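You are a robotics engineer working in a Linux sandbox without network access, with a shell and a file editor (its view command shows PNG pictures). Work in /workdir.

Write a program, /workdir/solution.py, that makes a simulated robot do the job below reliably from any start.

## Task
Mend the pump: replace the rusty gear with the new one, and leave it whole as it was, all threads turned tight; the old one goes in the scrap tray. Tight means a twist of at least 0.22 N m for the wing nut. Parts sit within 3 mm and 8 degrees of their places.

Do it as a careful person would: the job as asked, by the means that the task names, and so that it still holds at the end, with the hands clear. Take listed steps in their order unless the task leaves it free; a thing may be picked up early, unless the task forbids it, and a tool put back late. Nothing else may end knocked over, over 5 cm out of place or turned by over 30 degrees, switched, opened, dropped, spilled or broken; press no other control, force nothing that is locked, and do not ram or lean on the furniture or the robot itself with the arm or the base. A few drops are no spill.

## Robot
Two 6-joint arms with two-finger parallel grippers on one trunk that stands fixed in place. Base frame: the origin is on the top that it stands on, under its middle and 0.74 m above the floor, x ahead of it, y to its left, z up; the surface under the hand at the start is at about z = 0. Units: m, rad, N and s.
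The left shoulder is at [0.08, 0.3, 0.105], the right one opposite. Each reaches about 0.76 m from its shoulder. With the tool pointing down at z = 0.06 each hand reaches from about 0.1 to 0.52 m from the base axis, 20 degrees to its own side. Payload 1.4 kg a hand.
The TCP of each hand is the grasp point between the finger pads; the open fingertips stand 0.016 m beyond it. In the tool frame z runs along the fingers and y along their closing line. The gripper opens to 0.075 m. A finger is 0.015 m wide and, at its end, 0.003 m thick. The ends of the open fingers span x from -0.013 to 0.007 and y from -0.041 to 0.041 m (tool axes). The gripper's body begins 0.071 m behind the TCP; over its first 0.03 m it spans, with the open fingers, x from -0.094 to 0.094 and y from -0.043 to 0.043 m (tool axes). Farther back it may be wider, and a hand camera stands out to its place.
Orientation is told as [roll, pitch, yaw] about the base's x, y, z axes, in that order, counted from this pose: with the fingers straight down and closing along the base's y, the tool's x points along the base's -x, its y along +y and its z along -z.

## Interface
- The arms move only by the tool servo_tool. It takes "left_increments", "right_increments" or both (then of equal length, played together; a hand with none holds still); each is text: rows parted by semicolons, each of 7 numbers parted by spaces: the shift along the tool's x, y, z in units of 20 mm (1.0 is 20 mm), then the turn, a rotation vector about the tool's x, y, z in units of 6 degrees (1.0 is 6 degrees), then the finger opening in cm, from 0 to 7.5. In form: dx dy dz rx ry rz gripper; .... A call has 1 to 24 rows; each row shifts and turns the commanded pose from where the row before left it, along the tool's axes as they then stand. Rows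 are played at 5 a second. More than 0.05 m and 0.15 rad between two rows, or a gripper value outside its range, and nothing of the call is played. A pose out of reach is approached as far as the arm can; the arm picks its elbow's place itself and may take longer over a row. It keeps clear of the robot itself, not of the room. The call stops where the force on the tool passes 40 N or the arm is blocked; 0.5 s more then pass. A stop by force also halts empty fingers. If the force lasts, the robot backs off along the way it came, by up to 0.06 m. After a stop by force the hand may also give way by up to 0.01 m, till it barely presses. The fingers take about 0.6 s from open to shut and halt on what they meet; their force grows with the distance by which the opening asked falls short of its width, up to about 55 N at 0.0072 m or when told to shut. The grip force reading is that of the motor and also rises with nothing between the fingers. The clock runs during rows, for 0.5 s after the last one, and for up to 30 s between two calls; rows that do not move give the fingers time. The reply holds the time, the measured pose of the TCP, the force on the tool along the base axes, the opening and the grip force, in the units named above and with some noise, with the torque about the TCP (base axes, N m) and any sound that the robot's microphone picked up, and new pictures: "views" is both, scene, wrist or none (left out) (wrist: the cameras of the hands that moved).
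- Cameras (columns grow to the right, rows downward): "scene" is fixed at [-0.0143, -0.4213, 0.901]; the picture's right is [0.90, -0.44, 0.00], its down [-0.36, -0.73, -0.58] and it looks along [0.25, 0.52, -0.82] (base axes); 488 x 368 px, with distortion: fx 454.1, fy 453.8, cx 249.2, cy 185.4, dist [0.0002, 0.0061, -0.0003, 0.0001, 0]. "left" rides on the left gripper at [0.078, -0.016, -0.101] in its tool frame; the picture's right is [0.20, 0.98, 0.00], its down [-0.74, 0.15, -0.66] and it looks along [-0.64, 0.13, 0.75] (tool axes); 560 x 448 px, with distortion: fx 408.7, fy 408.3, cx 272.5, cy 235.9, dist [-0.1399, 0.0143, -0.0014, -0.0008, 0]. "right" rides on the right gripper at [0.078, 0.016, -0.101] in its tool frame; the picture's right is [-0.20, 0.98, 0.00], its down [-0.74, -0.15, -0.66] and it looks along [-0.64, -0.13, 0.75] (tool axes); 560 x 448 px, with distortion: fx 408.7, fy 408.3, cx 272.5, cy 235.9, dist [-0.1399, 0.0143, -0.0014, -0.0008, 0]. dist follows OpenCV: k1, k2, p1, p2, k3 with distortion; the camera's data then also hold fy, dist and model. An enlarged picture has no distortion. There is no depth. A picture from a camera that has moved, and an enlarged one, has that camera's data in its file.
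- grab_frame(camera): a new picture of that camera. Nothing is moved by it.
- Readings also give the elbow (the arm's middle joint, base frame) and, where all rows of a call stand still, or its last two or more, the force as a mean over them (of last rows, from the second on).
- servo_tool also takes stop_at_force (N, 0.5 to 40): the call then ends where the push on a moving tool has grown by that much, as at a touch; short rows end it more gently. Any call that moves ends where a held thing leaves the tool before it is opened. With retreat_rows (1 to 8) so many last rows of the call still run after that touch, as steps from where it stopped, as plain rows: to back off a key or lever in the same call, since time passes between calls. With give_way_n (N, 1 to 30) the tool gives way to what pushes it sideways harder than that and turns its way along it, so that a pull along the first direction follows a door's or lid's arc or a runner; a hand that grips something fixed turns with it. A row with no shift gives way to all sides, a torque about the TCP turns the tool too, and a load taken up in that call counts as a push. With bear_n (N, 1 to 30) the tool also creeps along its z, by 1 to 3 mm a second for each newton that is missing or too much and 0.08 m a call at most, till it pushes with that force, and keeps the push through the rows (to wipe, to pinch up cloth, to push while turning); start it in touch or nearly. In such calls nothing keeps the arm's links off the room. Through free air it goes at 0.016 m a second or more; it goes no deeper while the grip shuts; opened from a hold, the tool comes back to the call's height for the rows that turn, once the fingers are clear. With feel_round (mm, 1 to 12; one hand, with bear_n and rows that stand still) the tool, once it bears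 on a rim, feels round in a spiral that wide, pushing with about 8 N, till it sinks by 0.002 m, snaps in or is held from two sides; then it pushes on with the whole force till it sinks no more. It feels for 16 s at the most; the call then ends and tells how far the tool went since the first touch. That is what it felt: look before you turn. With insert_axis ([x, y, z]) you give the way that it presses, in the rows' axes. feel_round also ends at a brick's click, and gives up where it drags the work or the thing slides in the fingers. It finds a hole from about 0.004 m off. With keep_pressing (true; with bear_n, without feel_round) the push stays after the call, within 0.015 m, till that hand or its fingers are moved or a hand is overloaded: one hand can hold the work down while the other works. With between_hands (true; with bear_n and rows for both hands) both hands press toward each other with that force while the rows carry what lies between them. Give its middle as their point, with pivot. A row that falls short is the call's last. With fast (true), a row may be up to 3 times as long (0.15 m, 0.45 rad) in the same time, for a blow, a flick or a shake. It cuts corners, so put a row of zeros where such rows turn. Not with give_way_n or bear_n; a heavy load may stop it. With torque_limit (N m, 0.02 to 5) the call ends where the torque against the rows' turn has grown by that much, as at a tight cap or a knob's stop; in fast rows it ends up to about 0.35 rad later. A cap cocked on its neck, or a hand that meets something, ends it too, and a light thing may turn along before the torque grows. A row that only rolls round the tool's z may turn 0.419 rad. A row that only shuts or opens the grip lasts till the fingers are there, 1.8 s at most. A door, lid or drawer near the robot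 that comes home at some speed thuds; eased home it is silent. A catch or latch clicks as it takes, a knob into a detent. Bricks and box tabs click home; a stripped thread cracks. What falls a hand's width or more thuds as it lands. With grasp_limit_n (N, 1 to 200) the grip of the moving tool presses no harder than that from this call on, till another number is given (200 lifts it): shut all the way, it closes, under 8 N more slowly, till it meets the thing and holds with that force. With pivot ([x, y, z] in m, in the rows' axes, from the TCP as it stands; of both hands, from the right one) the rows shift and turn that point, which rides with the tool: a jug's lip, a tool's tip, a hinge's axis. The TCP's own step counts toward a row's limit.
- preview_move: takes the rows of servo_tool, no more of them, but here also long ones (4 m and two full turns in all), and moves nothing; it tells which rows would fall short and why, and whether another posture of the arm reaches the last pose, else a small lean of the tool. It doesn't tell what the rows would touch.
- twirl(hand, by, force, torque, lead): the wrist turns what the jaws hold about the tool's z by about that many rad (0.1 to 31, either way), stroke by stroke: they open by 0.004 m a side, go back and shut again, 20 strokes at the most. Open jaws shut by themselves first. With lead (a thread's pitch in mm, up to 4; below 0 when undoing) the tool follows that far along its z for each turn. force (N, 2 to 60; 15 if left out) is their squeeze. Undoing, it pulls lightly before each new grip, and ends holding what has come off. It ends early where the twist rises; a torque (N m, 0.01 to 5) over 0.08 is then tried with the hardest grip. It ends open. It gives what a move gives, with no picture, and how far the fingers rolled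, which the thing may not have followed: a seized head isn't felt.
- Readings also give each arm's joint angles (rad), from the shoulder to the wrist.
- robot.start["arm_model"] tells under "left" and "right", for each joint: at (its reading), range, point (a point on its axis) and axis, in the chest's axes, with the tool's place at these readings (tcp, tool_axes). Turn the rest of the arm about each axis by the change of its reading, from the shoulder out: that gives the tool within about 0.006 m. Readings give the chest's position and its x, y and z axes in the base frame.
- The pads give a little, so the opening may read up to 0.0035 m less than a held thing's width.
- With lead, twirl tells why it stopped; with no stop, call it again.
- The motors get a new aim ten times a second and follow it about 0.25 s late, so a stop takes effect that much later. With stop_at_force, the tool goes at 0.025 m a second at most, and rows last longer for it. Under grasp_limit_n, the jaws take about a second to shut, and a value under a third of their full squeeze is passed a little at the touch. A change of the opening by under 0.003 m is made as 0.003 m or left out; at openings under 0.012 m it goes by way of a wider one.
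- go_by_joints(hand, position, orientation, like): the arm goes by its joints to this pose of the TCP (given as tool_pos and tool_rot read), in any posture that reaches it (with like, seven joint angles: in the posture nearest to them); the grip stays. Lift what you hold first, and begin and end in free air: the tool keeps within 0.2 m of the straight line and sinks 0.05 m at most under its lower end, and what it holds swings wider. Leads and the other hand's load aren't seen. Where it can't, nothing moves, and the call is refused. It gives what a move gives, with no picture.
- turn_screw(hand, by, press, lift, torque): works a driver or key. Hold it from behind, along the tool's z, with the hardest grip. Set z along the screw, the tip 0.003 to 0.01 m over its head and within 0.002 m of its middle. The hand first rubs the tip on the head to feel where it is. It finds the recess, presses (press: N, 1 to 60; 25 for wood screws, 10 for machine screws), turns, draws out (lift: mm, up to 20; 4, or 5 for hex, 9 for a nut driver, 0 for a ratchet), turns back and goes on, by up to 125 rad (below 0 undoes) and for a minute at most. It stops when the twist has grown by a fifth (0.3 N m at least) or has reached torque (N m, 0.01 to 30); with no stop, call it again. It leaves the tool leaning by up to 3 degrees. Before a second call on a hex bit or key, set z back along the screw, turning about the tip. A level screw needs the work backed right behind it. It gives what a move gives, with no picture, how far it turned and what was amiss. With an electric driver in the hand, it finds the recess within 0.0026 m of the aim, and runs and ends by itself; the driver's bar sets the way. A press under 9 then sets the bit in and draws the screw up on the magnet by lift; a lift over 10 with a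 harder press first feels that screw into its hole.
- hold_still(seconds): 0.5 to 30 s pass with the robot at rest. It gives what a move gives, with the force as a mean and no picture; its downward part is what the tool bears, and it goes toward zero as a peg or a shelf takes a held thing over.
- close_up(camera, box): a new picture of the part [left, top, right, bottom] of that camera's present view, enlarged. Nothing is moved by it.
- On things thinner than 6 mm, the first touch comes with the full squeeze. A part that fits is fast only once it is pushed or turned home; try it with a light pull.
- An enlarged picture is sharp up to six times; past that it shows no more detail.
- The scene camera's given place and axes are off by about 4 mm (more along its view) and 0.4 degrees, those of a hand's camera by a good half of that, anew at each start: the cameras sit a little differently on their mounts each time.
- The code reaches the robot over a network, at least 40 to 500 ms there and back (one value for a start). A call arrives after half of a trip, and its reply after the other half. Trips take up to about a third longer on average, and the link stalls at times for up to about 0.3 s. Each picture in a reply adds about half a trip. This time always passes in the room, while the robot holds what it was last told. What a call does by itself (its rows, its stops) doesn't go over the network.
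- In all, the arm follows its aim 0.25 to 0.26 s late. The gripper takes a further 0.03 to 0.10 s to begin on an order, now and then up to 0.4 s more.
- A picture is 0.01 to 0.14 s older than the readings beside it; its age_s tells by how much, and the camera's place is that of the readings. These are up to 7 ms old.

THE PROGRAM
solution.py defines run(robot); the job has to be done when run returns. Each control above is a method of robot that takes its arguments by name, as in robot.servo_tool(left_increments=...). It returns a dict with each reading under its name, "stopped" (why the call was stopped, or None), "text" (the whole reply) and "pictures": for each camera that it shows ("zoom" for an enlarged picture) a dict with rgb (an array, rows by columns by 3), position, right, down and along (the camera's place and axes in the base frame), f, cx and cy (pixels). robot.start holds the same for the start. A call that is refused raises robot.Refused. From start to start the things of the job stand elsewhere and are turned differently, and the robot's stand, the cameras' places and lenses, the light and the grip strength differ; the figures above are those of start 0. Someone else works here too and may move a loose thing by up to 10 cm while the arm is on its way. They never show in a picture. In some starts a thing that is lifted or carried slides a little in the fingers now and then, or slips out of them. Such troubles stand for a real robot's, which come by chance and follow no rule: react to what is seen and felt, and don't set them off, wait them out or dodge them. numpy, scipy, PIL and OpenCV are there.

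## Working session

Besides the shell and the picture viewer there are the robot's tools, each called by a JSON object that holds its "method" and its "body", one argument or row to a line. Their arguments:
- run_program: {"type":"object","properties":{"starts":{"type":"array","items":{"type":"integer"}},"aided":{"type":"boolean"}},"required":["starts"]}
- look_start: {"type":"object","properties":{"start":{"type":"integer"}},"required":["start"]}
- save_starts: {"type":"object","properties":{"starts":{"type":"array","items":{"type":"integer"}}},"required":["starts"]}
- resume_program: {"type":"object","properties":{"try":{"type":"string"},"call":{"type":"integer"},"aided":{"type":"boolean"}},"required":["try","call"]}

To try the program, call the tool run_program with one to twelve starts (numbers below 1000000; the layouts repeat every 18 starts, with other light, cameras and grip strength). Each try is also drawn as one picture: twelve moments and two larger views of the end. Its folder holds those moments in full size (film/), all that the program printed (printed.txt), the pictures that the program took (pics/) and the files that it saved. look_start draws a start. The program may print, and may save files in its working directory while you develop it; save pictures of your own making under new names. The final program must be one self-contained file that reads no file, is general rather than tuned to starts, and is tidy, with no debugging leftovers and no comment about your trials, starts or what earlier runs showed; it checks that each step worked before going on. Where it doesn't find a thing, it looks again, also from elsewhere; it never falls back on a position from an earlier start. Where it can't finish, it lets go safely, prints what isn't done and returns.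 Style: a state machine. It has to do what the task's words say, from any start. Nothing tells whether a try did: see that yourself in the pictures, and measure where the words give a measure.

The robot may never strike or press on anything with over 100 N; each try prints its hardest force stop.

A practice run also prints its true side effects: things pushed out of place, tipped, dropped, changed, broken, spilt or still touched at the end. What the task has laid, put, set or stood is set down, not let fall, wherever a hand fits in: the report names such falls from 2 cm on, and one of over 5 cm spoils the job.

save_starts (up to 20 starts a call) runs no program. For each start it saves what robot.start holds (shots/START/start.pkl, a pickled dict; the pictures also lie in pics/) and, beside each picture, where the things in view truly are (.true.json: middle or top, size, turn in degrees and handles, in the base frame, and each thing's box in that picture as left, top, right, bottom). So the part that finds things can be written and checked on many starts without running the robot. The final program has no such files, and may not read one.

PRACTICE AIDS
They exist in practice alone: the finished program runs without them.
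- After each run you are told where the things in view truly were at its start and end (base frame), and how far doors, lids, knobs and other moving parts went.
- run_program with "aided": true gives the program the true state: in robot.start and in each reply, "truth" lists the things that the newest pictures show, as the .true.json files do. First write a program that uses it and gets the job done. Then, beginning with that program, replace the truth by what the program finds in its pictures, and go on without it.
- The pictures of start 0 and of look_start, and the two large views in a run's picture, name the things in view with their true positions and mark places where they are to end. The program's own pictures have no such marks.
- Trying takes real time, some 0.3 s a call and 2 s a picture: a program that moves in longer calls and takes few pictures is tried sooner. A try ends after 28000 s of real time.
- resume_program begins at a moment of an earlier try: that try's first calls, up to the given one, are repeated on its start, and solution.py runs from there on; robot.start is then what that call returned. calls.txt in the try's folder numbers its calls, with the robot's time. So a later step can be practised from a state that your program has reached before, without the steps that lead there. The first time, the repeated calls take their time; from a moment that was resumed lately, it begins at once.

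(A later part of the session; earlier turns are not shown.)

```bash
cd /workdir; cat src/f_things.py
```

```text
# ---------------------------------------------------------------- finding things

CELL = 2.5 * MM
GRID = np.stack(np.meshgrid(np.arange(-0.2, 0.75, CELL), np.arange(-0.7, 0.7, CELL), [0.0], indexing='ij'), -1)[:, :, 0]

SIGHTS = np.array([about_z(137.5 * DEG * i) @ (np.sqrt(1 - z * z), 0, z) for i, z in enumerate(np.linspace(0.996, -0.996, 240))])


def cells(points):
    index = np.round((np.asarray(points)[..., :2] - GRID[0, 0, :2]) / CELL).astype(int)
    return np.clip(index[..., 0], 0, GRID.shape[0] - 1), np.clip(index[..., 1], 0, GRID.shape[1] - 1)


def near(point, radius):
    """Which cells lie within a radius of a point, seen from above."""
    return np.linalg.norm(GRID[..., :2] - point[:2], axis=-1) < radius


def grown(grid, margin):
    size = 2 * max(round(margin / CELL), 1) + 1
    return cv2.dilate(grid.astype(np.float32), cv2.getStructuringElement(cv2.MORPH_ELLIPSE, (size, size)))


def depth_in(mask):
    """How far each cell lies within a mask."""
    return cv2.distanceTransform(mask.astype(np.uint8), cv2.DIST_L2, 5) * CELL


def heights_of(bodies):
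    """How high these bodies stand over each cell."""
    heights, solids = np.zeros(GRID.shape[:2], np.float32), []
    for prism, pose in [(prism, pose) for model, pose in bodies for prism in model]:
        low, high = apply(pose, prism.low), apply(pose, prism.high)
        rings = np.linspace(low, high, int(norm((high - low).mean(0)[:2]) / (8 * MM)) + 2)
        solids += [np.vstack(pair) for pair in zip(rings, rings[1:])]
    for corners in sorted(solids, key=lambda corners: corners[:, 2].max()):
        outline = cv2.convexHull(np.stack(cells(corners)[::-1], -1).astype(np.int32))
        cv2.fillConvexPoly(heights, outline, float(corners[:, 2].max()))
    return heights


class Scan:
    """A picture at half size and without its colour cast, beside the distance and tones of what is known to be there."""

    def __init__(self, view, others):
        pixels = np.stack(np.meshgrid(np.arange(0, view.width, 2), np.arange(0, view.height, 2)), -1)
        distance, known, _ = cast(view, others, view.rays(pixels))
        self.view, self.tones, self.known = view, view.sample(pixels, 0.8), known.reshape(len(pixels), -1, 3)
        self.distance = np.where(view.shows(pixels), distance.reshape(len(pixels), -1), 0)
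        bright, green, warm = np.moveaxis(self.tones, -1, 0)
        table = self.tones[(np.abs(green - warm + 0.2) < 0.11) & (np.abs(warm) < 0.2) & (bright > 4.4)]
        self.tones -= np.median(table, 0) - tone(TABLE) if len(table) > 800 else 0
        bright, green, warm = np.moveaxis(self.tones - tone(TABLE), -1, 0)
        self.table = (green < 0.075) & (green > -0.2) & (np.abs(warm) < 0.13) & (green - warm < 0.085) & (bright > -1.1)

    def clues(self, colour):
        """For each pixel: from 1 where it has this colour and that is unexplained, to -1 where it has not."""
        unlike, unexplained = ((((self.tones - other) / (np.abs(other) * (0, 0.3, 0.3) + (0.75, 0.18, 0.18))) ** 2).sum(-1)
                               for other in (colour, self.known))
        unexplained = np.where(np.isinf(self.distance), np.where(self.table, -1, np.inf), unexplained - unlike)
        return np.clip(2 * np.exp(-unlike / 3) - 1, None, np.maximum(unexplained, -1))

    def read(self, layer, points):
        """What a layer of values for the pixels holds where these points show; 0 where they are hidden."""
        points = apply(inv(self.view.pose), points)
        u, v = np.moveaxis(np.round(self.view.pixels(points) / 2).astype(int), -1, 0)
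        index = np.clip(v, 0, len(layer) - 1), np.clip(u, 0, layer.shape[1] - 1)
        return layer[index] * (np.linalg.norm(points, axis=-1) < self.distance[index] + 3 * MM)


class Thing:
    """Something to be found in pictures. Its pose is None while it is not known where it is.

    looks: its colour from above, the size and height of that patch in mm, and the turn after which it looks alike.
    tumbles: the turns that lead to other ways in which it can rest.
    failures: the poses at which it was lost or missed since it was last put down.
    """

    def __init__(self, name, model, looks, tumbles=()):
        colour, size, level, self.period = looks
        self.name, self.model, self.colour, self.size, self.level = name, model, tone(colour), size * MM, level * MM
        self.shell = shell(model, 5 * MM)
        self.middle = (self.shell.min(0) + self.shell.max(0)) / 2
        self.rests = [np.eye(4), *map(self.standing, tumbles)]
        self.pose, self.failures = None, []

    def model_at(self, pose):
        return self.model

    def lose(self):
        self.failures.append(self.pose)
        self.pose = None

    def standing(self, R):
        """The pose in which, turned so, it touches the table with its middle over the origin."""
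        return frame(-(R @ self.middle) * (1, 1, 0) - UP * (self.shell @ R[2]).min(), R)

    def rest_at(self, pose):
        """Which of its rests a pose is most like."""
        return int(np.argmax([rest[2, :3] @ pose[2, :3] for rest in self.rests]))

    def resting(self, pose, floor=0.0):
        """The pose like this one in which it rests on a level floor."""
        rest = self.rests[self.rest_at(pose)]
        level = frame(UP * (floor + rest[2, 3]), swing(pose[:3, :3] @ rest[2, :3], UP) @ pose[:3, :3])
        return shifted(level, (apply(pose, self.middle) - apply(level, self.middle)) * (1, 1, 0))

    def shown_by(self, fit):
        return fit.score > 0.34 and fit.evidence > 14 and fit.edges >= 25 + min(self.size / MM * 0.85, 102)

    def spot(self, view, pose, others, span, turns=(0.0,), doubt=spread((6, 6, 1.5), (0.8, 0.8, 8))):
        """Fit it within span of this pose, and turned about the vertical by about one of the turns."""
        model, centre = self.model_at(pose), apply(pose, self.middle)
        tries = [slide(view, model, nudged(pose, np.r_[0, 0, 0, UP * angle], centre), span, others, self.middle, np.eye(3)[:2])
                 for angle in turns]
        fits = [refine(view, model, start, doubt, self.middle, others, (8, 5, 3, 2.5))
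                for start, _ in sorted(tries, key=lambda found: -found[1])[:2]]
        return max(fits, key=lambda fit: fit.score + fit.holds + self.shown_by(fit))

    def leads(self, scans, ground, likely, most=8):
        """Views and places where its colour shows in a patch of its size, the most telling first."""
        leads = []
        for scan in scans:
            like = scan.read(np.maximum(scan.clues(self.colour), 0), GRID + np.multiply.outer(ground + self.level, UP))
            like = cv2.resize(like.astype(np.float32), None, fx=0.5, fy=0.5, interpolation=cv2.INTER_AREA)
            close, wide = (cv2.GaussianBlur(like, (0, 0), share * self.size / CELL) for share in (0.15, 0.4))
            patches = cv2.resize(close - 2 * wide, ground.shape[::-1]) * likely
            for _ in range(most):
                peak = np.unravel_index(np.argmax(patches), patches.shape)
                leads.append((patches[peak], scan.view, GRID[peak] + UP * ground[peak]))
                patches[near(GRID[peak], 0.8 * self.size)] = 0
        return [(view, place) for strength, view, place in sorted(leads, key=lambda lead: -lead[0])[:most] if strength > 0.01]

    def follow(self, view, place, others, **options):
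        """Fits for each of its rests near the place of a lead."""
        for rest in self.rests:
            period = 2 * np.pi if lies(rest) else max(self.period, DEG)
            turns = np.arange(0, period - 1e-6, (18 if self.size < 30 * MM else 12) * DEG)
            pose = shifted(rest, place - apply(rest, self.middle) * (1, 1, 0))
            yield Thing.spot(self, view, pose, others, 0.3 * self.size + 8 * MM, turns, **options)

    def seek(self, views, others, likely=1.0, **options):
        """Its pose as these views show it, or None. The place that most edges speak for wins."""
        fits, best = [], None
        for view, place in self.leads([Scan(view, others) for view in views], heights_of(others), likely):
            fits += filter(self.shown_by, self.follow(view, place, others, **options))
            best = max(fits, key=lambda fit: fit.evidence + self.backing(fit, fits), default=None)
            if best and best.score > 0.42 and self.backing(best, fits) > 60:
                break
        return best and best.pose

    def backing(self, fit, fits):
        """The evidence of all those fits that agree with this one."""
        return sum(other.evidence for other in fits
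                   if norm((other.pose - fit.pose)[:3, 3]) < 12 * MM and norm((other.pose - fit.pose)[:3, 2]) < 0.3)


class Hold:
    """A way to grip a part, in mm: its thickness between the pads, the opening to get at it, the point between the
    pads, and how far the fingertips go beyond that. The fingers close along the y of axes.

    sink: how far the fingers are pushed down before they shut, to catch what lies flat on the table.
    """

    def __init__(self, thickness, opening, point, depth=3.6, axes=np.eye(3), sink=0):
        self.thickness, self.opening, self.sink = thickness * MM, opening * MM, sink * MM
        self.place, self.touch = frame(np.multiply(point, MM), axes), np.array([0, 0, FINGER[0][0] - depth]) * MM
        self.shut = self.thickness - 7 * MM
        self.tips = np.array([(x * MM, y * self.opening / 2, FINGER[0][0] * MM) for x in (-6, 6) for y in (-1, 1)])

    def grip(self, spin, lean):
        """The tool's pose in the part's frame."""
        return self.place @ tool_pose((0, 0, 0), spin, lean) @ frame(-self.touch)

    def squared(self, grip):
        """A grip as it is once the pads have centred the part and lie flat on it."""
        grip = inv(self.place) @ grip
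        touch, closing = apply(grip, self.touch), unit(grip[:3, 1] * (1, 1, 0))
        return self.place @ nudged(grip, np.r_[-closing * (touch @ closing), turn_vector(swing(grip[:3, 1], closing))], touch)


class Part(Thing):
    """A part of the pump. Its place is 'pump' (on its seat), 'table' (loose anywhere), 'tray' or 'hand'.

    seat, in mm: x and z of its foot on the pump, the height at which it first meets the pump, and that at which it
    is clear of it. holds: the first is the one for fitting it. loose, lying: its model as it looks on the table,
    and tumbled. tip: how many degrees it may lean when it is stood up. sag: how far it pulls the arm down, in mm.
    """

    def __init__(self, name, model, looks, seat, holds, tumbles=(), loose=None, lying=None, tip=0, sag=0):
        super().__init__(name, model, looks, tumbles)
        x, z, self.entry, self.clear = np.multiply(seat, MM)
        self.seat, self.holds, self.tip, self.sag = flat(x, 0, z), holds, tip * DEG, sag * MM
        self.loose, self.lying = loose or model, lying or loose or model
        self.round = self.period < 1
        self.spins = self.period > 0 and np.ptp(self.shell[:, 0]) < 50 * MM
        self.place = 'pump'

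    def model_at(self, pose):
        return self.lying if lies(pose) else self.loose if self.place == 'table' else self.model

    def lose(self):
        super().lose()
        self.place = 'table'

    def silhouettes(self):
        """For each of SIGHTS, points from its middle that are spread evenly over its silhouette, and that one's area."""
        ticks, step = np.linspace(*np.array([-1, 1]) * np.linalg.norm(self.shell - self.middle, axis=1).max(), 56, retstep=True)
        fan, points, areas = unit(np.stack(np.meshgrid(ticks, ticks, [1.0]), -1).reshape(-1, 3)), [], []
        for sight in SIGHTS:
            rays = fan @ swing(UP, sight).T
            distance = np.min([prism.hit(self.middle - sight, rays)[0] for prism in self.model], 0)
            hits = np.random.default_rng(0).permutation(np.flatnonzero(distance < np.inf))
            points.append((rays * np.minimum(distance, 2)[:, None] - sight)[np.resize(hits, 90)])
            areas.append(len(hits) * step ** 2)
        return np.array(points), np.array(areas)

    def sunk(self, ground, middles, turns):
        """How deep points all over it lie in the ground, for many places of its middle and turns."""
        points = (self.shell[::len(self.shell) // 150 + 1] - self.middle) @ turns.transpose(0, 2, 1) + middles[:, None]
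        return ground[cells(points)] - points[..., 2]

    def merits(self, clues, ground, middles, turns):
        """How well its silhouettes cover the clues, less for sinking into the ground or floating over it."""
        (points, areas), sunk = self.silhouettes, self.sunk(ground, middles, turns)
        merits = -np.clip((sunk - 1.5 * MM) / (6 * MM), 0, 1).mean(1) - np.clip(-(sunk.max(1) + MM) / (25 * MM), 0, 1)
        for scan, layer in clues:
            ways = middles - scan.view.pose[:3, 3]
            sights = ((ways[:, None] @ turns)[:, 0] @ SIGHTS.T).argmax(1)
            shares = scan.read(layer, points[sights] @ turns.transpose(0, 2, 1) + middles[:, None]).mean(1)
            merits += shares * areas[sights] / areas.mean() * 0.25 ** 2 / np.maximum((ways ** 2).sum(1), 0.15 ** 2)
        return merits

    def guesses(self, clues, ground, place):
        """Poses near a place, at any slant, that match the clues: random ones, improved by ever smaller random steps."""
        dice = np.random.default_rng(0)
        turns = Rotation.random(900, random_state=dice).as_matrix()
        turns[::2] = [about_z(dice.uniform(0, 2 * np.pi)) @ self.rests[i % len(self.rests)][:3, :3] for i in range(450)]
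        middles = place + dice.normal(size=(900, 3)) * (0.15 * self.size + 3 * MM)
        middles[:, 2] += np.percentile(self.sunk(ground, middles, turns), 90, axis=1)
        brood = 1
        for count, size in zip(np.geomspace(50, 3, 16).astype(int), np.r_[np.geomspace(1, 0.15, 15), 0]):
            merits = self.merits(clues, ground, middles, turns).reshape(-1, brood)
            best = (merits.argmax(1) + brood * np.arange(len(merits)))[np.argsort(-merits.max(1))[:count]]
            brood = 24 if size else 1
            steps = dice.normal(size=(count * brood, 6)) * np.tile(np.linspace(0, size, brood), count)[:, None]
            middles = middles[best].repeat(brood, 0) + steps[:, :3] * (0.08 * self.size + 3 * MM)
            turns = Rotation.from_rotvec(0.4 * steps[:, 3:]).as_matrix() @ turns[best].repeat(brood, 0)
        flips = [np.eye(3), about_x(np.pi), about_y(np.pi), about_z(np.pi)][:1 + (len(self.rests) > 2) + 2 * (self.period > 4)]
        return [frame(middle - R @ flip @ self.middle, R @ flip) for middle, R in zip(middles, turns) for flip in flips]

    def is_level(self, pose):
        return max(rest[2, :3] @ pose[2, :3] for rest in self.rests) > np.cos(4 * DEG)

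    def landed(self, pose, ground):
        """The pose like this one in which it rests level on the ground."""
        return self.resting(pose, float(np.percentile(ground[cells(apply(pose, self.shell))], 70, method='nearest')))

    def spot(self, view, pose, others, span, turns=(0.0,)):
        """What rests level is fitted on its floor, unless the look is too grazing to tell how far off it is."""
        model = self.model_at(pose)
        if self.is_level(pose) and (span > 12 * MM or unit(apply(pose, self.middle) - view.pose[:3, 3])[2] < -0.5):
            fit = super().spot(view, pose, others, span, turns)
            fit.pose = self.resting(fit.pose, (pose - self.resting(pose))[2, 3])
            return fit
        start, _ = slide(view, model, pose, span, others, self.middle)
        return refine(view, model, start, spread(2, (0.8, 0.8, 4) if self.is_level(pose) else 5), self.middle, others, (8, 5, 3, 2.5))

    def confirm(self, pose, scans, others):
        """Fit it by turns in the views that show this pose best; gives the pose and how much their edges speak for it."""
        points = apply(pose, self.shell)
        worth = {scan.view: scan.read(scan.distance > 0, points).mean() / norm(scan.view.pose[:3, 3] - points[0]) ** 2 for scan in scans}
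        views, fits = [view for view in sorted(worth, key=worth.get)[-4:] if worth[view]], []
        for view in views * 2:
            fits.append(self.spot(view, pose, others, 4 * MM))
            pose = blend(pose, fits[-1].pose, min(fits[-1].edges / 120, 1) * (fits[-1].score > 0.2))
        chance = 0.24 if self.is_level(pose) else 0.32
        return pose, sum(max(fit.score - chance, -0.15) * fit.edges for fit in fits[len(views):])

    def seek(self, views, others, likely=1.0):
        """Its pose as these views show it, or None: the one that edges and colours speak for most, less its failures."""
        best = None if self.failures else super().seek(views, others, likely)
        if best is not None:
            return self.landed(best, heights_of(others))
        scans, ground = [Scan(view, others) for view in views], heights_of(others)
        clues, places, tried, most = [(scan, scan.clues(self.colour)) for scan in scans], [], [], 45

        def merit(pose):
            mirrors = self.model_at(pose)[0].mirrors
            return max(self.merits(clues, ground, apply(pose, [self.middle]), pose[None, :3, :3])[0], 0 if mirrors else -np.inf)

        for view, place in self.leads(scans, ground, likely, 14):
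            if most > 200 or len(places) > 4 or any(norm(place - other) < 0.25 * self.size for other in places):
                continue
            places.append(place)
            slanting = self.guesses(clues, ground, place)
            level = [next(self.follow(view, place, others)).pose, *slanting]
            for start in [self.landed(pose, ground) for pose in level] + slanting:
                if merit(start) > -0.5 and not any(self.apart(start, other) < 3 * MM for other in tried):
                    tried.append(start)
                    pose, evidence = self.confirm(start, scans, others)
                    evidence += 80 * merit(pose) - 80 * sum(self.apart(pose, other) < 10 * MM for other in self.failures)
                    if evidence > most:
                        best, most = pose, evidence
        return best

    def apart(self, pose, other):
        """How far it lies in one pose from where it would in another, whatever its turn about a round axis."""
        corners = self.middle + np.vstack([np.eye(3), -np.eye(3)]) * np.ptp(self.shell, axis=0) / 2 * (not self.round, not self.round, 1)
        return cdist(apply(pose, corners), apply(other, corners)).min(1).max() + 0.1 * self.size * (pose[:3, 2] @ other[:3, 2] < 0)

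    def grips(self, pose, holds):
        """Holds and grips that come from above and close along a fairly level line, each with its kind."""
        base = pose[2, :3] if lies(pose) else UP
        bottom = min((self.shell @ base).min(), 0)
        leans = (0, 10, -10, 20, -20, 28, -28, 34, -34, 41, -41, 48, -48, 55, -55) if lies(pose) else (0, 3, 6, 9, 12, 16, 20, 25, -5, -10)
        for hold in holds:
            up = base @ hold.place[:3, :3]
            spins = np.arange(0, 360, 15 if self.round and not lies(pose) else 180) * DEG
            for spin in spins + np.arctan2(up[1], up[0]) * (self.round and lies(pose)):
                ahead, aside, _ = up @ about_z(spin)
                for lean in leans if abs(aside) < 0.55 else ():
                    grip = hold.grip(spin, lean * DEG - np.arctan2(ahead, up[2]))
                    rise = max(bottom + 3.2 * MM - (apply(grip, hold.tips) @ base).min(), 0)
                    yield (hold, lean, (self.round and not lies(pose)) or spin), hold, shifted(grip, base * rise)
```

```bash
cd /workdir; cat src/g_bench.py
```

```text
# ---------------------------------------------------------------- the bench: what is where, and how to move it

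class Relief:
    """How high things stand over the table, grown by several margins."""
    MARGINS = np.array([2, 4, 8, 14, 22]) * MM

    def __init__(self, heights):
        self.bare = depth_in(heights == 0)
        self.levels = np.stack([grown(heights, margin) + margin for margin in self.MARGINS], -1)
        self.levels[..., -1] = np.maximum(self.levels[..., -1], 42 * MM)

    def clearance(self, points):
        """The widest margin that these points keep; 0 if they keep none."""
        return np.r_[0, self.MARGINS][(points[:, 2:] > self.levels[cells(points)]).all(0).sum()]


class Move:
    """A part to be taken by a hand with a grip, and put at a place in a pose like rest, for the onward hand."""

    def __init__(self, part, hand, hold, grip, place='table', rest=np.eye(4)):
        self.part, self.hand, self.hold, self.grip = part, hand, hold, grip
        self.place, self.rest, self.onward = place, rest, hand
        self.goal, self.cost = None, np.inf

    def allows(self, rest):
        """Whether the hand comes from above and keeps off the table while it holds the part in this pose."""
        tool = rest @ self.grip
        return tool[2, 2] < -0.4 and abs(tool[2, 1]) < 0.4 and apply(tool, hand_shell(self.hold.opening))[:, 2].min() > 2.5 * MM

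    def rightings(self, pose):
        """Poses in which to let go of a part taken from this one so that it ends more upright, each with its cost."""
        part = self.part
        for number, rest in enumerate(part.rests[:max(part.rest_at(pose), 1)]):
            axis = unit(np.cross(UP, (rest @ self.grip)[:3, 2]))
            tips = np.arange(6 * DEG, part.tip + DEG, 6 * DEG) if lies(pose) and not number else []
            for tip, tipped in [(0, rest), *((tip, part.standing(turn(axis * tip))) for tip in tips)]:
                if self.allows(tipped):
                    yield 3 * tip + 4 * (number > 0), tipped
                    break


def gear(name, colour, model, lying=None):
    holds = [Hold(12, 22, (0, 0, 53)), Hold(12, 25, (0, 0, 54), 6), Hold(35, 52, (0, 0, 29), 9), Hold(35, 44, (0, 0, 29), 3)]
    tumbles = [about_y(tilt * DEG) @ about_z(TOOTH / 2) for tilt in (90, 114, 61)]
    return Part(name, model, (colour, 34, 32, TOOTH), (IDLER, 17.4, 37.4, 63), holds, tumbles, lying=lying)


def wear_plate():
    holds = [Hold(56, 75, (0, 0, 6.8)), *(Hold(56, 68, (x, 0, 6.8)) for x in (0, -25, 25, -50, 50))]
    return Part('wear plate', plate_model(), (ORANGE, 100, 8, np.pi), (0, 55, 103, 109), holds, sag=4)


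def cover():
    holds = [Hold(56, 75, (0, 0, 9)), Hold(56, 75, (0, 0, 11), 6), *(Hold(56, 68, (x, 0, 15)) for x in (0, -25, 25, -50, 50)),
             *(Hold(22, 44, (0, y, 11), 5, about_x(np.pi / 2)) for y in (-21, 21))]
    tumbles = [about(angle * DEG) for about in (about_y, about_x) for angle in (-90, 90)] + [about_x(np.pi)]
    return Part('cover', cover_model(), (ALLOY, 100, 22, 2 * np.pi), (0, 63, 103, 109), holds, tumbles,
                lying=tumbled_cover_model(), tip=6, sag=5)


def washer(x):
    holds = [Hold(22, 40, (0, 0, 6.8)), Hold(22, 30, (0, 0, 4), 4)]
    glossy = washer_model((62, 62, 74), (25, 25, 30), stress=(0.7, 1.9, 1.5))
    return Part('washer', washer_model(BLACK), ((46, 46, 57), 22, 6, 0), (x, 85, 103, 109), holds, [about_y(np.pi / 2)],
                loose=glossy, tip=42)


def wing_nut(x):
    holds = [Hold(16, 48, (0, 0, 7)), Hold(16, 26, (0, 0, 7)), Hold(38, 50, (0, 0, 15), 5, about_z(np.pi / 2), sink=4)]
    tumbles = [about_x(tilt * DEG) @ about_z(roll * DEG) for tilt, roll in ((90, -20), (90, 20), (118, 0))]
    return Part('wing nut', nut_model(), (BRASS, 24, 10, np.pi), (x, 93, 103, 109), holds, tumbles, tip=42)


class Bench:
    def __init__(self, hands):
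        self.hands = hands
        self.old = gear('rusty gear', RUST, gear_model(RUST, (75, 38, 12)))
        self.new = gear('new gear', GREY, gear_model(GREY, MIRRORED, stress=(0.7, 1.5, 1.5), mirrors=True),
                        gear_model((140, 135, 137), stress=(0.25, 3, 2)))
        self.plate, self.cover = wear_plate(), cover()
        self.washers, self.nuts = list(map(washer, STUDS)), list(map(wing_nut, STUDS))
        self.new.place = 'table'
        self.stack = [self.plate, self.cover, *self.washers, *self.nuts]
        self.parts = [self.old, self.new, *self.stack]
        self.tight = set()
        self.tray = Thing('scrap tray', tray_model(), (YELLOW, 120, 20, np.pi))
        self.casing = body_model()
        self.pump = Thing('pump', self.landmark(), (RED, 110, 35, 2 * np.pi))
        self.leaflet = Thing('leaflet', leaflet_model(), (PAPER, 260, 130, 2 * np.pi))
        self.mesh = 0.0
        self.free = np.zeros(GRID.shape[:2], bool)

    def firm(self):
        """The parts on the pump that look the same each time."""
        return [part for part in (self.plate, self.cover, *self.washers) if part.place == 'pump' and not self.proud(part)]

    def proud(self, part):
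        """Whether a part on the pump stands higher than its seat."""
        return part.pose is not None and (part.pose - part.seat)[2, 3] > 3 * MM

    def landmark(self):
        return self.casing + [prism.moved(part.seat) for part in self.firm() for prism in part.model]

    def bodies(self, *without):
        """Models and poses of all that is known."""
        known = [(thing.model_at(thing.pose), thing.pose) for thing in (self.leaflet, self.tray, *self.parts)
                 if thing.pose is not None and thing not in without]
        return known + ([] if self.pump in without or self.pump.pose is None else [(self.casing, self.pump.pose)])

    def seat(self, part):
        return self.pump.pose @ part.seat

    def sight(self, hand):
        """Set a hand's errors right by its view of the pump."""
        return hand.sight(self.landmark(), self.pump.pose, self.bodies(self.pump, *self.firm()))

    def note_table(self, view):
        scan = Scan(view, self.bodies())
        self.free |= scan.read(scan.table, GRID)

    def spot_on_pump(self, part, view):
        """Fit a part over its seat, at whatever height and turn it has there."""
        others, seat, tries = [(model, shifted(pose, -UP * 2 * MM)) for model, pose in self.bodies(part)], self.seat(part), []
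        turns = np.arange(0, part.period, 12 * DEG) if part.spins else [0.0]
        for angle, height in itertools.product(turns, np.arange(0, part.entry - seat[2, 3], 7 * MM)):
            poses = [seat @ flat(0, 0, height + z * MM, angle) for z in range(-3, 4)]
            tries += zip(Outline(view, part.model, poses[3], others, 260).scores(poses, 2), poses)
        starts = [pose for _, pose in sorted(tries, key=lambda found: -found[0])[:2]] + [part.pose] * (part.place == 'pump')
        fits = [refine(view, part.model, start, spread((0.7, 0.7, 2), (0.5, 0.5, 8)), part.middle, others, (8, 5, 3, 2.5))
                for start in starts]
        return max((fit for fit in fits if (fit.pose - seat)[2, 3] > -2 * MM), key=lambda fit: fit.evidence,
                   default=Fit(seat, 0.0, 0, np.eye(6)))

    def find(self, thing, views):
        """Look for a thing: on its seat if it was last near that, else first where it was and on open table."""
        likely = 0.15 + 0.85 * (thing is self.tray or depth_in(grown(self.free, 15 * MM) > 0) > 15 * MM)
        likely = likely + np.any([near(pose[:3, 3], 0.13) for pose in thing.failures], 0)
        if thing is not self.tray and any(norm((pose - self.seat(thing))[:2, 3]) < 50 * MM for pose in thing.failures):
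            fit = max((self.spot_on_pump(thing, view) for view in views), key=lambda fit: fit.evidence)
            if thing.shown_by(fit):
                thing.pose, thing.place = flat(*self.seat(thing)[:2, 3], fit.pose[2, 3], yaw_of(fit.pose)), 'pump'
                return True
        if thing is self.old and any(map(self.shows_scrap, views)):
            thing.pose, thing.place = shifted(self.tray.pose, UP * 4 * MM), 'tray'
            return True
        thing.pose = thing.seek(views, self.bodies(thing), likely)
        if thing is self.plate and thing.pose is not None and thing.failures and thing.pose[:3, 0] @ thing.failures[0][:3, 0] < 0:
            thing.pose = thing.pose @ flat(0, 0, 0, np.pi)
        return thing.pose is not None

    def shows_scrap(self, view):
        """Whether there is a patch of rust in the tray."""
        if self.tray.pose is None:
            return False
        scan = Scan(view, self.bodies(self.tray, self.old))
        rusty = (np.abs(scan.tones - self.old.colour) < (0.9, 0.1, 0.3)).all(-1)
        inside = (np.abs(apply(inv(self.tray.pose), GRID)[..., :2]) < (0.07, 0.05)).all(-1)
        return scan.read(rusty, GRID[inside] + UP * 30 * MM).sum() * CELL ** 2 > (18 * MM) ** 2

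    def find_leaflet(self, views):
        """The leaflet is tall and easily brushed. Look for it behind the pump, where it faces the robot."""
        front = self.pump.pose @ flat(0, 0, 0, np.pi * (self.pump.pose[:3, 1] @ self.pump.pose[:3, 3] < 0))
        fits = [self.leaflet.spot(view, front @ flat(aside, 0.25), self.bodies(self.leaflet), 0.07, np.arange(-20, 21, 4) * DEG,
                                  spread((15, 15, 3), (1, 1, 5))) for view in views for aside in (-0.1, 0, 0.1)]
        fit = max(fits, key=lambda fit: fit.evidence)
        self.leaflet.pose = fit.pose if fit.score > 0.36 and fit.edges > 150 else None

    def strays(self):
        """The loose parts that lie or lean on other things, the highest first."""
        heights = {part: apply(part.pose, part.middle)[2] - apply(part.resting(part.pose), part.middle)[2]
                   for part in self.parts if part.place == 'table'}
        return [part for part in sorted(heights, key=heights.get, reverse=True) if heights[part] > 3 * MM]

    def relief(self, *without):
        """Known things as they are. Where the table was never seen, something stands that is taller the wider it is."""
        standing = [part for part in self.parts if part.place == 'hand']
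        self.free |= grown(heights_of(self.bodies(*standing)), 12 * MM) > 0
        depth = depth_in(grown(depth_in(~self.free) > 10 * MM, 15 * MM) > 0)
        robot = [([solid(disc(0, 0, 48), 0, 80, BLACK), solid(disc(0, 0, 30), 0, 500, BLACK)], np.eye(4))]
        robot += [([solid(disc(0, 0, 60), 0, 130, BLACK)], frame(hand.chain.base)) for hand in self.hands]
        unknown = np.where(depth > 0, np.clip(2.2 * depth - 30 * MM, 30 * MM, 0.3), 0)
        return Relief(np.maximum(heights_of(self.bodies(*without, *standing) + robot), unknown))

    # ---- planning

    def way_out(self, move, pose, place):
        """The tool's poses from where a part stands at that place till it is clear of it."""
        part = move.part
        rise = {'pump': part.clear + 3 * MM - pose[2, 3], 'tray': 45 * MM, 'table': 25 * MM}[place]
        poses = [pose @ move.grip, shifted(pose, UP * (rise + part.sag)) @ move.grip]
        if place == 'pump' and part in self.nuts:
            first = move.hand.chain.bearing(pose[:3, 3]) - heading(poses[0])
            poses[1:] = [nudged(poses[0], np.r_[UP * z, UP * (first + angle * DEG)], pose[:3, 3])
                         for angle, z in ((-90, 8 * MM), (-45, 8 * MM), (0, 8 * MM), (45, 8 * MM), (90, rise))]
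            eased = [move.hand.within_reach(pose, 9, 0) for pose in poses]
            poses = [pose if other is None else other for pose, other in zip(poses, eased)]
        return poses

    def strain(self, move, pose, place, relief):
        """How awkward it is to take or put a part at this pose; inf if it can't be done."""
        poses, points = self.way_out(move, pose, place), hand_shell(move.hold.thickness + 7 * MM, move.hold.opening)
        angles, points = move.hand.angles_for(poses[0]), apply(poses[0], points)
        bottom = apply(pose, move.part.shell)[:, 2].min()
        points[:, 2] += max(-bottom, 0)
        if move.part.place == 'hand':
            points[:, 2] += np.clip(bottom + 3 * MM - points[:, 2].min(), 0, 8 * MM)
        if move.hand.chain.slack(angles) < ROOM or not relief.clearance(points):
            return np.inf
        room, roomy = move.hand.room(*poses), relief.clearance(points + UP * (points[:, 2:] < 45 * MM) * 22 * MM)
        lean = np.pi - min(map(tilt_of, poses))
        return np.inf if room < ROOM else 0.04 / room + 3 * lean + 0.2 * angles[5] ** 2 + 5 * MM / max(roomy, MM)

    def strain_to_right(self, moves, pose, relief):
        """How awkward it is to take a part, lying so, with the best of these moves that right it."""
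        return min([9] + [cost + self.strain(move, pose, 'table', relief) for cost, move in moves])

    def spots(self, move, relief):
        """Places for a part, each with its cost, the cheapest first."""
        part = move.part
        if move.place == 'pump':
            return [(0.0, self.seat(part)[:3, 3])]
        if move.place == 'tray':
            return [(abs(x) * 10, apply(self.tray.pose, (x, 0, 4 * MM))) for x in (0, -0.025, 0.025)]
        points = GRID[::8, ::8][relief.bare[::8, ::8] > 28 * MM + np.ptp(part.shell[:, 1]) / 2]
        costs = 2 * np.linalg.norm(points - part.pose[:3, 3] * (1, 1, 0), axis=1)
        for hand in (move.hand, move.onward):
            out = points - hand.chain.base
            costs += 8 * np.maximum(np.abs(np.linalg.norm(out, axis=1) - 0.28) - 0.06, 0) + 20 * np.maximum(0.06 - out[:, 0], 0)
        return [(costs[i], points[i]) for i in np.argsort(costs)[:60]]

    def poses_at(self, move, point):
        """A part's poses at a point that leave the hand turned this way or that."""
        part, bearing = move.part, move.hand.chain.bearing(point)
        facing = bearing - heading(move.rest @ move.grip)
        if move.place != 'pump':
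            yaws = facing + np.arange(-105, 106, 35) * DEG
        elif part in self.nuts:
            yaws = [facing + np.pi / 2]
        elif part.round:
            yaws = facing + np.arange(-108, 109, 18) * DEG
            yaws = self.meshing(yaws) if part is self.new else yaws
        else:
            yaws = [yaw_of(self.pump.pose)]
        return [frame(point, about_z(yaw)) @ move.rest for yaw in yaws]

    def meshing(self, yaw):
        """The nearest turn at which the new gear's teeth stand as the old one's did."""
        return yaw + wrap(self.mesh - yaw, TOOTH)

    def aim(self, move, relief):
        """Choose where a move is to end; tells whether there is such a place."""
        part, move.goal, move.cost, found, sequels = move.part, None, np.inf, 0, []
        if move.place == 'table' and part.rest_at(move.rest):
            moves = [Move(part, hand, hold, grip) for _, hold, grip in part.grips(move.rest, part.holds[1:4]) for hand in self.hands]
            sequels = [(cost, other) for other in moves if other.allows(move.rest) for cost, _ in other.rightings(move.rest)]
        for cost, point in self.spots(move, relief):
            poses = [pose for pose in self.poses_at(move, point)
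                     if move.place != 'table' or relief.bare[cells(apply(pose, part.shell))].min() > 26 * MM]
            costs = [cost + self.strain(move, pose, move.place, relief) for pose in poses]
            if sequels:
                costs = [cost + (cost < move.cost and self.strain_to_right(sequels, pose, relief)) for cost, pose in zip(costs, poses)]
            if min(costs, default=np.inf) < move.cost:
                move.goal, move.cost = poses[int(np.argmin(costs))], min(costs)
            found += move.goal is not None
            if found > 5:
                break
        return move.goal is not None

    def picks(self, part, holds, relief):
        """The easiest move of each kind that takes a part from where it is, with its cost."""
        picks = {}
        for hand, (kind, hold, grip) in itertools.product(self.hands, part.grips(part.pose, holds)):
            move = Move(part, hand, hold, grip)
            cost = self.strain(move, part.pose, part.place, relief) + 0.1 * holds.index(hold)
            if cost < picks.get((hand, kind), (np.inf,))[0]:
                points = apply(grip, hand_shell(hold.thickness + 2 * MM))
                if all(prism.clearance(points).min() > 0 for prism in part.model):
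                    picks[hand, kind] = cost, move
        return sorted(picks.values(), key=lambda pick: pick[0])

    def endings(self, pick, place):
        """Where and how a part that is taken so may be put on its way to a place, each with its cost."""
        part = pick.part
        as_it_is = part.standing(part.resting(part.pose)[:3, :3]) if lies(part.pose) else np.eye(4)
        if place == 'tray' or pick.hold is part.holds[0]:
            yield 0, place, as_it_is
        for cost, rest in pick.rightings(part.pose):
            yield 10 + cost, 'table', rest
        if lies(part.pose) and pick.allows(as_it_is):
            yield 21, 'table', as_it_is

    def plan(self, part, place):
        """The least awkward move that brings a part to a place or, where none does, nearer to it by way of the table."""
        relief, target = self.relief(part), (self.tray.pose if place == 'tray' else self.seat(part))[:3, 3]
        for holds in [part.holds[:1]] * (not lies(part.pose)) + [part.holds[1:]] * (part.place != 'pump'):
            options = [(cost + extra, Move(part, pick.hand, pick.hold, pick.grip, *ending))
                       for cost, pick in self.picks(part, holds, relief) for extra, *ending in self.endings(pick, place)]
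            best, least, patience = None, np.inf, 16
            for cost, move in sorted(options, key=lambda option: option[0]):
                if place == 'tight':
                    return move
                if move.place != place:
                    move.onward = min(self.hands, key=lambda hand: norm(target - hand.chain.base))
                if cost < least - 0.3 and self.aim(move, relief) and cost + move.cost < least:
                    best, least = move, cost + move.cost
                patience -= best is not None
                if patience < 0:
                    break
            if best:
                return best
        return None

    def make_room(self, part):
        """A move that takes another loose part out of the way of this one, if there is any."""
        outline = apply(part.pose, part.shell[::5])[:, :2]
        gaps = {other: cdist(outline, apply(other.pose, other.shell[::5])[:, :2]).min()
                for other in self.parts if other.place == 'table' and other is not part}
        for other in sorted(gaps, key=gaps.get):
            if gaps[other] < 22 * MM or (gaps[other] < 0.1 and self.picks(part, part.holds, self.relief(part, other))):
                move = self.plan(other, 'table')
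                if move:
                    return move
        return None


class Route:
    """The search for a short way that leaves room for a hand; points lie on the hand and on what it holds."""
    DEAREST, GIRTH = 25.0, 0.12

    def __init__(self, hand, relief, points):
        self.hand, self.relief, self.points = hand, relief, points

    def kept(self, angles):
        return max(self.relief.clearance(apply(self.hand.pose_at(angles), self.points)), 0.5 * MM)

    def stops(self, angles, other):
        """Postures by which to leave or reach this one: above it, beside it, and drawn back with either roll."""
        hand, pose = self.hand, self.hand.pose_at(angles)
        shifts = [UP * z for z in (15, 35, 60, 100)]
        shifts += [about_z(yaw * DEG) @ (45, 0, z) for yaw in range(0, 360, 45) for z in (0, 35)]
        poses = [hand.within_reach(shifted(pose, shift * MM), inward=0) for shift in shifts]
        drawn = [hand.withdrawn(angles, height, reach) for height in (0.12, 0.17, 0.22) for reach in (np.inf, 0.27, 0.17)]
        drawn += [np.r_[posture[:5], other[5]] for posture in drawn]
        return [hand.angles_for(pose) for pose in poses if pose is not None] + drawn

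    def leg(self, start, end):
        """The cost of going evenly between two postures, and rows for it: the less room, the dearer and slower."""
        share, cost, rows = 0.0, 0.0, []
        while share < 1 and cost < self.DEAREST:
            angles = start + (end - start) * share
            speed, spin = np.linalg.norm((self.hand.chain.forward(angles)[1] @ (end - start)).reshape(2, 3), axis=1) + 1e-9
            kept, length = self.kept(angles), speed + self.GIRTH * spin
            step = min(max(1.2 * kept, 3 * MM) / length, 0.12 / spin, 1.000001 - share)
            share, cost = share + step, cost + step * length * (Relief.MARGINS[-1] / kept) ** 2
            rows.append(start + (end - start) * min(share, 1))
        return cost + 0.02, rows + [end]

    def rows(self, end):
        """Joint angles for the rows that lead to this posture; None if there is no way."""
        stops = [self.hand.aimed, end]
        for stop in self.stops(*stops) + self.stops(*stops[::-1]):
            if self.kept(stop) > 3 * MM and min(norm(stop - other) for other in stops) > 0.02:
                stops.append(stop)
        poses = np.array([self.hand.pose_at(stop) for stop in stops])
        cramp = np.array([2 * Relief.MARGINS[-1] ** 2 / self.kept(stop) for stop in stops]) - 0.03
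        lengths = cdist(poses[:, :3, 3], poses[:, :3, 3]) + self.GIRTH * cdist(stops, stops, 'chebyshev')
        costs, legs = 1.3 * lengths + cramp + cramp[:, None], {}
        while True:
            totals, before = dijkstra(costs, indices=0, return_predecessors=True)
            if totals[1] >= self.DEAREST:
                return None
            way = [(before[1], 1)]
            while way[0][0] != 0:
                way.insert(0, (before[way[0][0]], way[0][0]))
            if all(leg in legs for leg in way):
                return [angles for leg in way for angles in legs[leg]]
            for a, b in set(way) - set(legs):
                costs[a, b], legs[a, b] = self.leg(stops[a], stops[b])
```

```bash
cd /workdir; sed -n 1,290p src/h_job.py
```

```text
# ---------------------------------------------------------------- the job

OUTLOOKS = [(45, 0.22, 0.26, 88, 24), (-15, 0.22, 0.21, 88, 12), (15, 0.18, 0.2, -22, 12), (-30, 0.18, 0.2, -66, 12),
            (-45, 0.14, 0.2, -88, 24)]
SEARCHES = [[(0, 0), (0, 60), (0, -60)], [(0.09, 100), (0.09, -100), (-0.1, 0)]]
PARKED = (30, 0.17, 0.18, 0, 5)
THREAD, TIGHT = 7.5 * MM, 0.34


class Setback(Exception):
    """A step did not work; the text says how."""


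class NoWay(Setback):
    """A hand can't get to a pose, and has not moved."""


def screwed(pose, angle):
    """A nut's pose after it is turned so far on its thread."""
    return pose @ flat(0, 0, PITCH * angle / (2 * np.pi), angle)


class Job:
    """The state machine. A state is a method that does one step, checks it and returns the next state."""

    def __init__(self, robot):
        self.robot = robot
        self.hands = [Hand(robot, side) for side in ('right', 'left')]
        self.bench = Bench(self.hands)
        self.move = self.part = self.hand = self.sought = None
        self.setbacks, self.in_a_row = collections.Counter(), 0
        self.given_up, self.last_tries = False, 4

    def run(self):
        state, budget = self.survey, 400
        while state:
            budget -= 1
            self.given_up |= budget < 0
            try:
                state = state()
            except (Setback, self.robot.Refused) as setback:
                state = self.weigh(setback)

    def weigh(self, setback):
        """The state that follows a setback."""
        print(f'{self.part.name if self.part else "pump"}: {setback}')
        self.setbacks[self.part] += 1
        self.in_a_row += 1
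        self.given_up |= self.in_a_row > 9 or self.setbacks[self.part] > 15
        if self.given_up:
            self.last_tries -= 1
            if self.last_tries < 0:
                return self.abandon if self.last_tries == -1 else self.report
        return self.recover

    # ---- motions and looks

    @property
    def holding(self):
        return self.part is not None and self.part.place == 'hand'

    def gripped(self):
        return abs(self.hand.width - self.move.hold.thickness + MM) < 3.5 * MM

    def check(self, stopped=None):
        """After a motion: it ran to its end, and a part that was in the hand still is."""
        if self.holding:
            self.part.pose = self.hand.pose @ inv(self.move.grip)
            if not self.gripped():
                raise Setback('it slipped out of the fingers')
        if stopped:
            raise Setback(stopped)

    def swing(self, hand, posture, look=True):
        """Go between postures that lie high over the table."""
        hand.regain()
        self.check(hand.play([(angles, 0) for angles in hand.sweep(hand.aimed, posture)], look))

    def travel(self, hand, pose, opening=None, look=True):
        """Go clear of everything to a pose, or as near to it as the arm reaches."""
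        hand.regain()
        relief, width, steps = self.bench.relief(), round(hand.width + 2 * MM, 3), []
        if opening is not None and abs(opening - hand.width) > 3 * MM:
            swept, rise = apply(hand.goal, hand_shell(width, opening)), 0.0
            while relief.clearance(swept + UP * rise) < 4 * MM and rise < 60 * MM:
                rise += 10 * MM
            if rise:
                self.check(hand.move(shifted(hand.goal, UP * rise), stride=10 * MM))
            width, steps = opening + 2 * MM, [(None, opening)] * 2
        points = hand_shell(width)
        if self.holding and hand is self.hand:
            points = np.vstack([points, apply(inv(self.move.grip), self.part.shell)])
        end = hand.within_reach(pose)
        way = end is not None and Route(hand, relief, points).rows(hand.angles_for(end))
        if not way:
            raise NoWay('the hand has no clear way')
        self.check(hand.play(steps + [(angles, opening) for angles in way], look))

    def park(self, hand):
        if norm(hand.aimed - hand.posture(*PARKED)) > 0.15:
            self.travel(hand, hand.pose_at(hand.posture(*PARKED)), 0, look=False)

    def scene(self):
        return View(self.robot.grab_frame(camera='scene')['pictures']['scene'])

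    def look_round(self):
        """Both hands look over the table and at the pump. Gives their views."""
        pump, shots, seen = self.bench.pump, [], 0
        for hand in self.hands:
            outward = np.sign(hand.chain.base[1]) / DEG
            self.swing(hand, hand.posture(hand.chain.bearing(hand.read[:3, 3]) * outward, 0.22, 0.19, 0, 11), look=False)
            for outlook in OUTLOOKS:
                self.swing(hand, hand.posture(*outlook))
                shots.append((hand, hand.snapshot()))
            if pump.pose is None:
                found = pump.seek([hand.view(shot) for hand, shot in shots], [], doubt=spread((15, 15, 10), (4, 4, 8)))
                pump.pose = None if found is None else pump.resting(found)
            if pump.pose is not None:
                bearing, reach = hand.chain.bearing(pump.pose[:3, 3]) * outward, norm(pump.pose[:3, 3] - hand.chain.base)
                for aside, back, *rest in ((0, 0.06, 0.2, 0, 15), (8, 0.04, 0.19, -50, 20), (-8, 0.04, 0.19, 50, 20),
                                           (0, 0.1, 0.17, 0, 5)):
                    posture = hand.posture(bearing + aside, min(reach - back, 0.33), *rest)
                    if hand.chain.slack(posture) > 0:
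                        self.swing(hand, posture)
                        seen += self.bench.sight(hand)
                        shots.append((hand, hand.snapshot()))
            self.swing(hand, hand.withdrawn(hand.aimed, 0.18, 0.18), look=False)
            self.swing(hand, hand.posture(*PARKED), look=False)
        if seen < 2:
            raise Setback('the hands do not see the pump')
        views = [hand.view(shot) for hand, shot in shots]
        for view in views:
            self.bench.note_table(view)
        return views

    def sight(self):
        seen = self.bench.sight(self.hand)
        self.check()
        return seen

    def regard(self, span):
        """Look at the part of the move where it should be, and set its pose right; tells whether it is there."""
        part, bench, before = self.part, self.bench, self.part.pose
        if part.place == 'pump':
            if not self.sight() and span > 10 * MM:
                raise Setback('the hand does not see the pump')
            fit = bench.spot_on_pump(part, self.hand.view())
            if fit.holds:
                rise, angle = (fit.pose - before)[2, 3], wrap(yaw_of(fit.pose) - yaw_of(before), part.period or 1)
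                part.pose = before @ flat(0, 0, rise * (abs(rise) > 2.5 * MM), angle * part.spins)
        else:
            turns = [0] + [-12, 12] * bool(part.period or lies(before)) + [180] * (part is bench.cover)
            fit = part.spot(self.hand.view(), before, bench.bodies(part), span, np.multiply(turns, DEG))
            part.pose = fit.pose if fit.holds else before
        if part.round and not lies(part.pose):
            self.move.grip = flat(0, 0, 0, yaw_of(inv(part.pose) @ before)) @ self.move.grip
        return fit.holds

    def regard_in_hand(self):
        """Measure how the part sits between the fingers, where it may have slid."""
        part, move, hand = self.part, self.move, self.hand
        view, pose, axes = hand.view(), hand.pose @ inv(move.grip), hand.pose[:3, :3]
        model, others, pivot = part.model_at(pose), self.bench.bodies(part), apply(move.grip, move.hold.touch)
        spin = spread(0, (0, 0, 6 * part.spins), pose[:3, :3])
        snug = max((refine(view, model, pose @ flat(0, 0, 0, angle * DEG), spread((1, 0.4, 1), (0.5, 0.8, 0.5), axes) + spin,
                           pivot, others, (6, 4, 2.5, 2.5)) for angle in ((0, -14, 14) if part.spins else (0,))),
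                   key=lambda fit: fit.score)
        tipped = [nudged(snug.pose, np.r_[0, 0, 0, axes[:, 1] * angle * DEG], apply(snug.pose, pivot)) for angle in range(-16, 17, 4)]
        starts = sorted((slide(view, model, start, 10 * MM, others, pivot, axes.T[[0, 2]]) for start in tipped), key=lambda found: -found[1])
        loose = max((refine(view, model, start, spread((4, 0.4, 4), (0.5, 8, 0.5), axes) + spin, pivot, others, prior=snug.pose)
                     for start, _ in starts[:2]), key=lambda fit: fit.score)
        fit = loose if loose.score > snug.score + 0.07 else snug
        if fit.holds:
            move.grip = inv(fit.pose) @ hand.pose
        self.check()

    def rise(self, height, force=10):
        """Draw straight up, as far as the arm reaches; tells whether nothing held it back."""
        end = self.hand.within_reach(shifted(self.hand.goal, UP * height), inward=0)
        return end is not None and self.hand.press(end, force) < 6 * MM

    def let_go(self):
        """Open the fingers and lift them off the part."""
        hand, part = self.hand, self.part
        hand.bear(0)
        hand.grip(max(self.move.hold.opening, hand.width))
        top = apply(part.pose, part.shell)[:, 2].max() if part.pose is not None else 30 * MM
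        height = np.clip(top + 12 * MM - apply(hand.pose, hand_shell(WIDE))[:, 2].min(), 25 * MM, 95 * MM)
        end = hand.within_reach(shifted(hand.goal, UP * height))
        self.check(end is not None and hand.move(end, stride=8 * MM, look=True))

    # ---- turning a nut

    def swivel(self):
        """How far the hand is turned from the middle of its stroke."""
        return wrap(heading(self.hand.goal) - self.hand.chain.bearing(self.part.pose[:3, 3]))

    def stroke(self, end, stride, push=0.0, rest=0, **options):
        """Turn the held nut till the hand is swivelled so far; tells whether the twist stopped it."""
        nut, hand, start = self.part, self.hand, self.swivel()
        angles = np.linspace(0, end - start, int(abs(end - start) / stride) + 2)[1:]
        steps = hand.steps(shifted(screwed(nut.pose, angle), -UP * push) @ self.move.grip for angle in angles)
        stopped = hand.play(steps + [(None, None)] * rest, **options)
        nut.pose = screwed(nut.pose, self.swivel() - start)
        if (stopped and 'torque' not in stopped) or not self.gripped():
            raise Setback(stopped or 'the fingers lost their hold')
        return bool(stopped)

    def regrip(self, way, look=False):
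        """Let go of the nut, swivel the hand by half a turn and take hold again."""
        nut, hand, move = self.part, self.hand, self.move
        poses = [nut.pose @ flat(0, 0, 0, way * angle) @ move.grip for angle in np.linspace(0, np.pi, 10)[1:]]
        steps = [(None, move.hold.opening)] * 2 + hand.steps(poses)
        nut.pose = nut.pose @ flat(0, 0, 0, np.pi)
        if look:
            self.check(hand.play(steps, look, fast=True))
            self.sight()
            hand.settle(poses[-1], 1.2 * MM)
        self.check(hand.play(([] if look else steps + [(None, None)]) + [(None, move.hold.shut)] * 2, fast=True))
        if not self.gripped():
            raise Setback('the fingers missed it')

    def comes_off(self):
        """Try the held nut with a light pull; if it stays, stop pulling."""
        hand, here, low = self.hand, self.hand.goal, self.hand.pose[2, 3]
        hand.press(shifted(here, UP * 10 * MM), 4)
        if not self.gripped():
            raise Setback('the fingers lost their hold')
        if hand.pose[2, 3] - low > 6 * MM:
            return True
        self.check(hand.move(here))
        return False

    # ---- the states

    def survey(self):
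        """Find the pump, set the arms right by it, and see what else is on the table."""
        bench = self.bench
        scene = self.scene()
        found = bench.pump.seek([scene], [])
        bench.pump.pose = None if found is None or self.setbacks[None] % 2 else bench.pump.resting(found)
        views = self.look_round()
        for part in (bench.old, *bench.stack):
            part.pose = bench.seat(part)
        bench.find_leaflet([scene, self.scene()])
        for thing in (bench.tray, bench.new):
            bench.find(thing, views)
        return self.choose

    def steps_left(self):
        """What is still to be done, in order: each a part and where it is to go."""
        bench, steps = self.bench, []
        if bench.old.place == 'pump':
            if bench.new.pose is not None and lies(bench.new.pose):
                steps.append((bench.new, 'pump'))
            steps += [(part, 'table') for part in reversed(bench.stack) if part.place == 'pump']
        if bench.old.place != 'tray':
            steps.append((bench.old, 'tray'))
        for part in (bench.new, *bench.stack):
            if part.place != 'pump':
                steps.append((part, 'pump'))
            elif part in bench.nuts and part not in bench.tight:
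                steps.append((part, 'tight'))
            elif bench.proud(part):
                steps.append((part, 'table'))
        return steps

    def choose(self):
        """Plan the next move."""
        steps, bench = self.steps_left(), self.bench
        if self.given_up or not steps:
            return self.finish
        self.part, place = steps[0]
        for thing in bench.parts + [bench.tray] * (bench.old.place != 'tray'):
            if thing.pose is None:
                self.part, self.sought = self.part if thing is bench.tray else thing, thing
                return self.search
        errands = [(part, place if part is self.part else 'table') for part in bench.strays()] + steps[:1]
        move = next(filter(None, itertools.starmap(bench.plan, errands)), None) or bench.make_room(self.part)
        if move is None:
            self.move = None
            raise Setback('no hand can move it')
        self.move, self.part, self.hand = move, move.part, move.hand
        return self.approach

    def search(self):
        """Look for something that is not where it was: round that place first, then everywhere."""
        thing, bench, hand, views = self.sought, self.bench, self.hand, []
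        found = self.carry if self.holding else self.choose
        places = [np.r_[pose[:2, 3], 35 * MM] for pose in thing.failures[::-max(len(thing.failures) - 1, 1)]]
```

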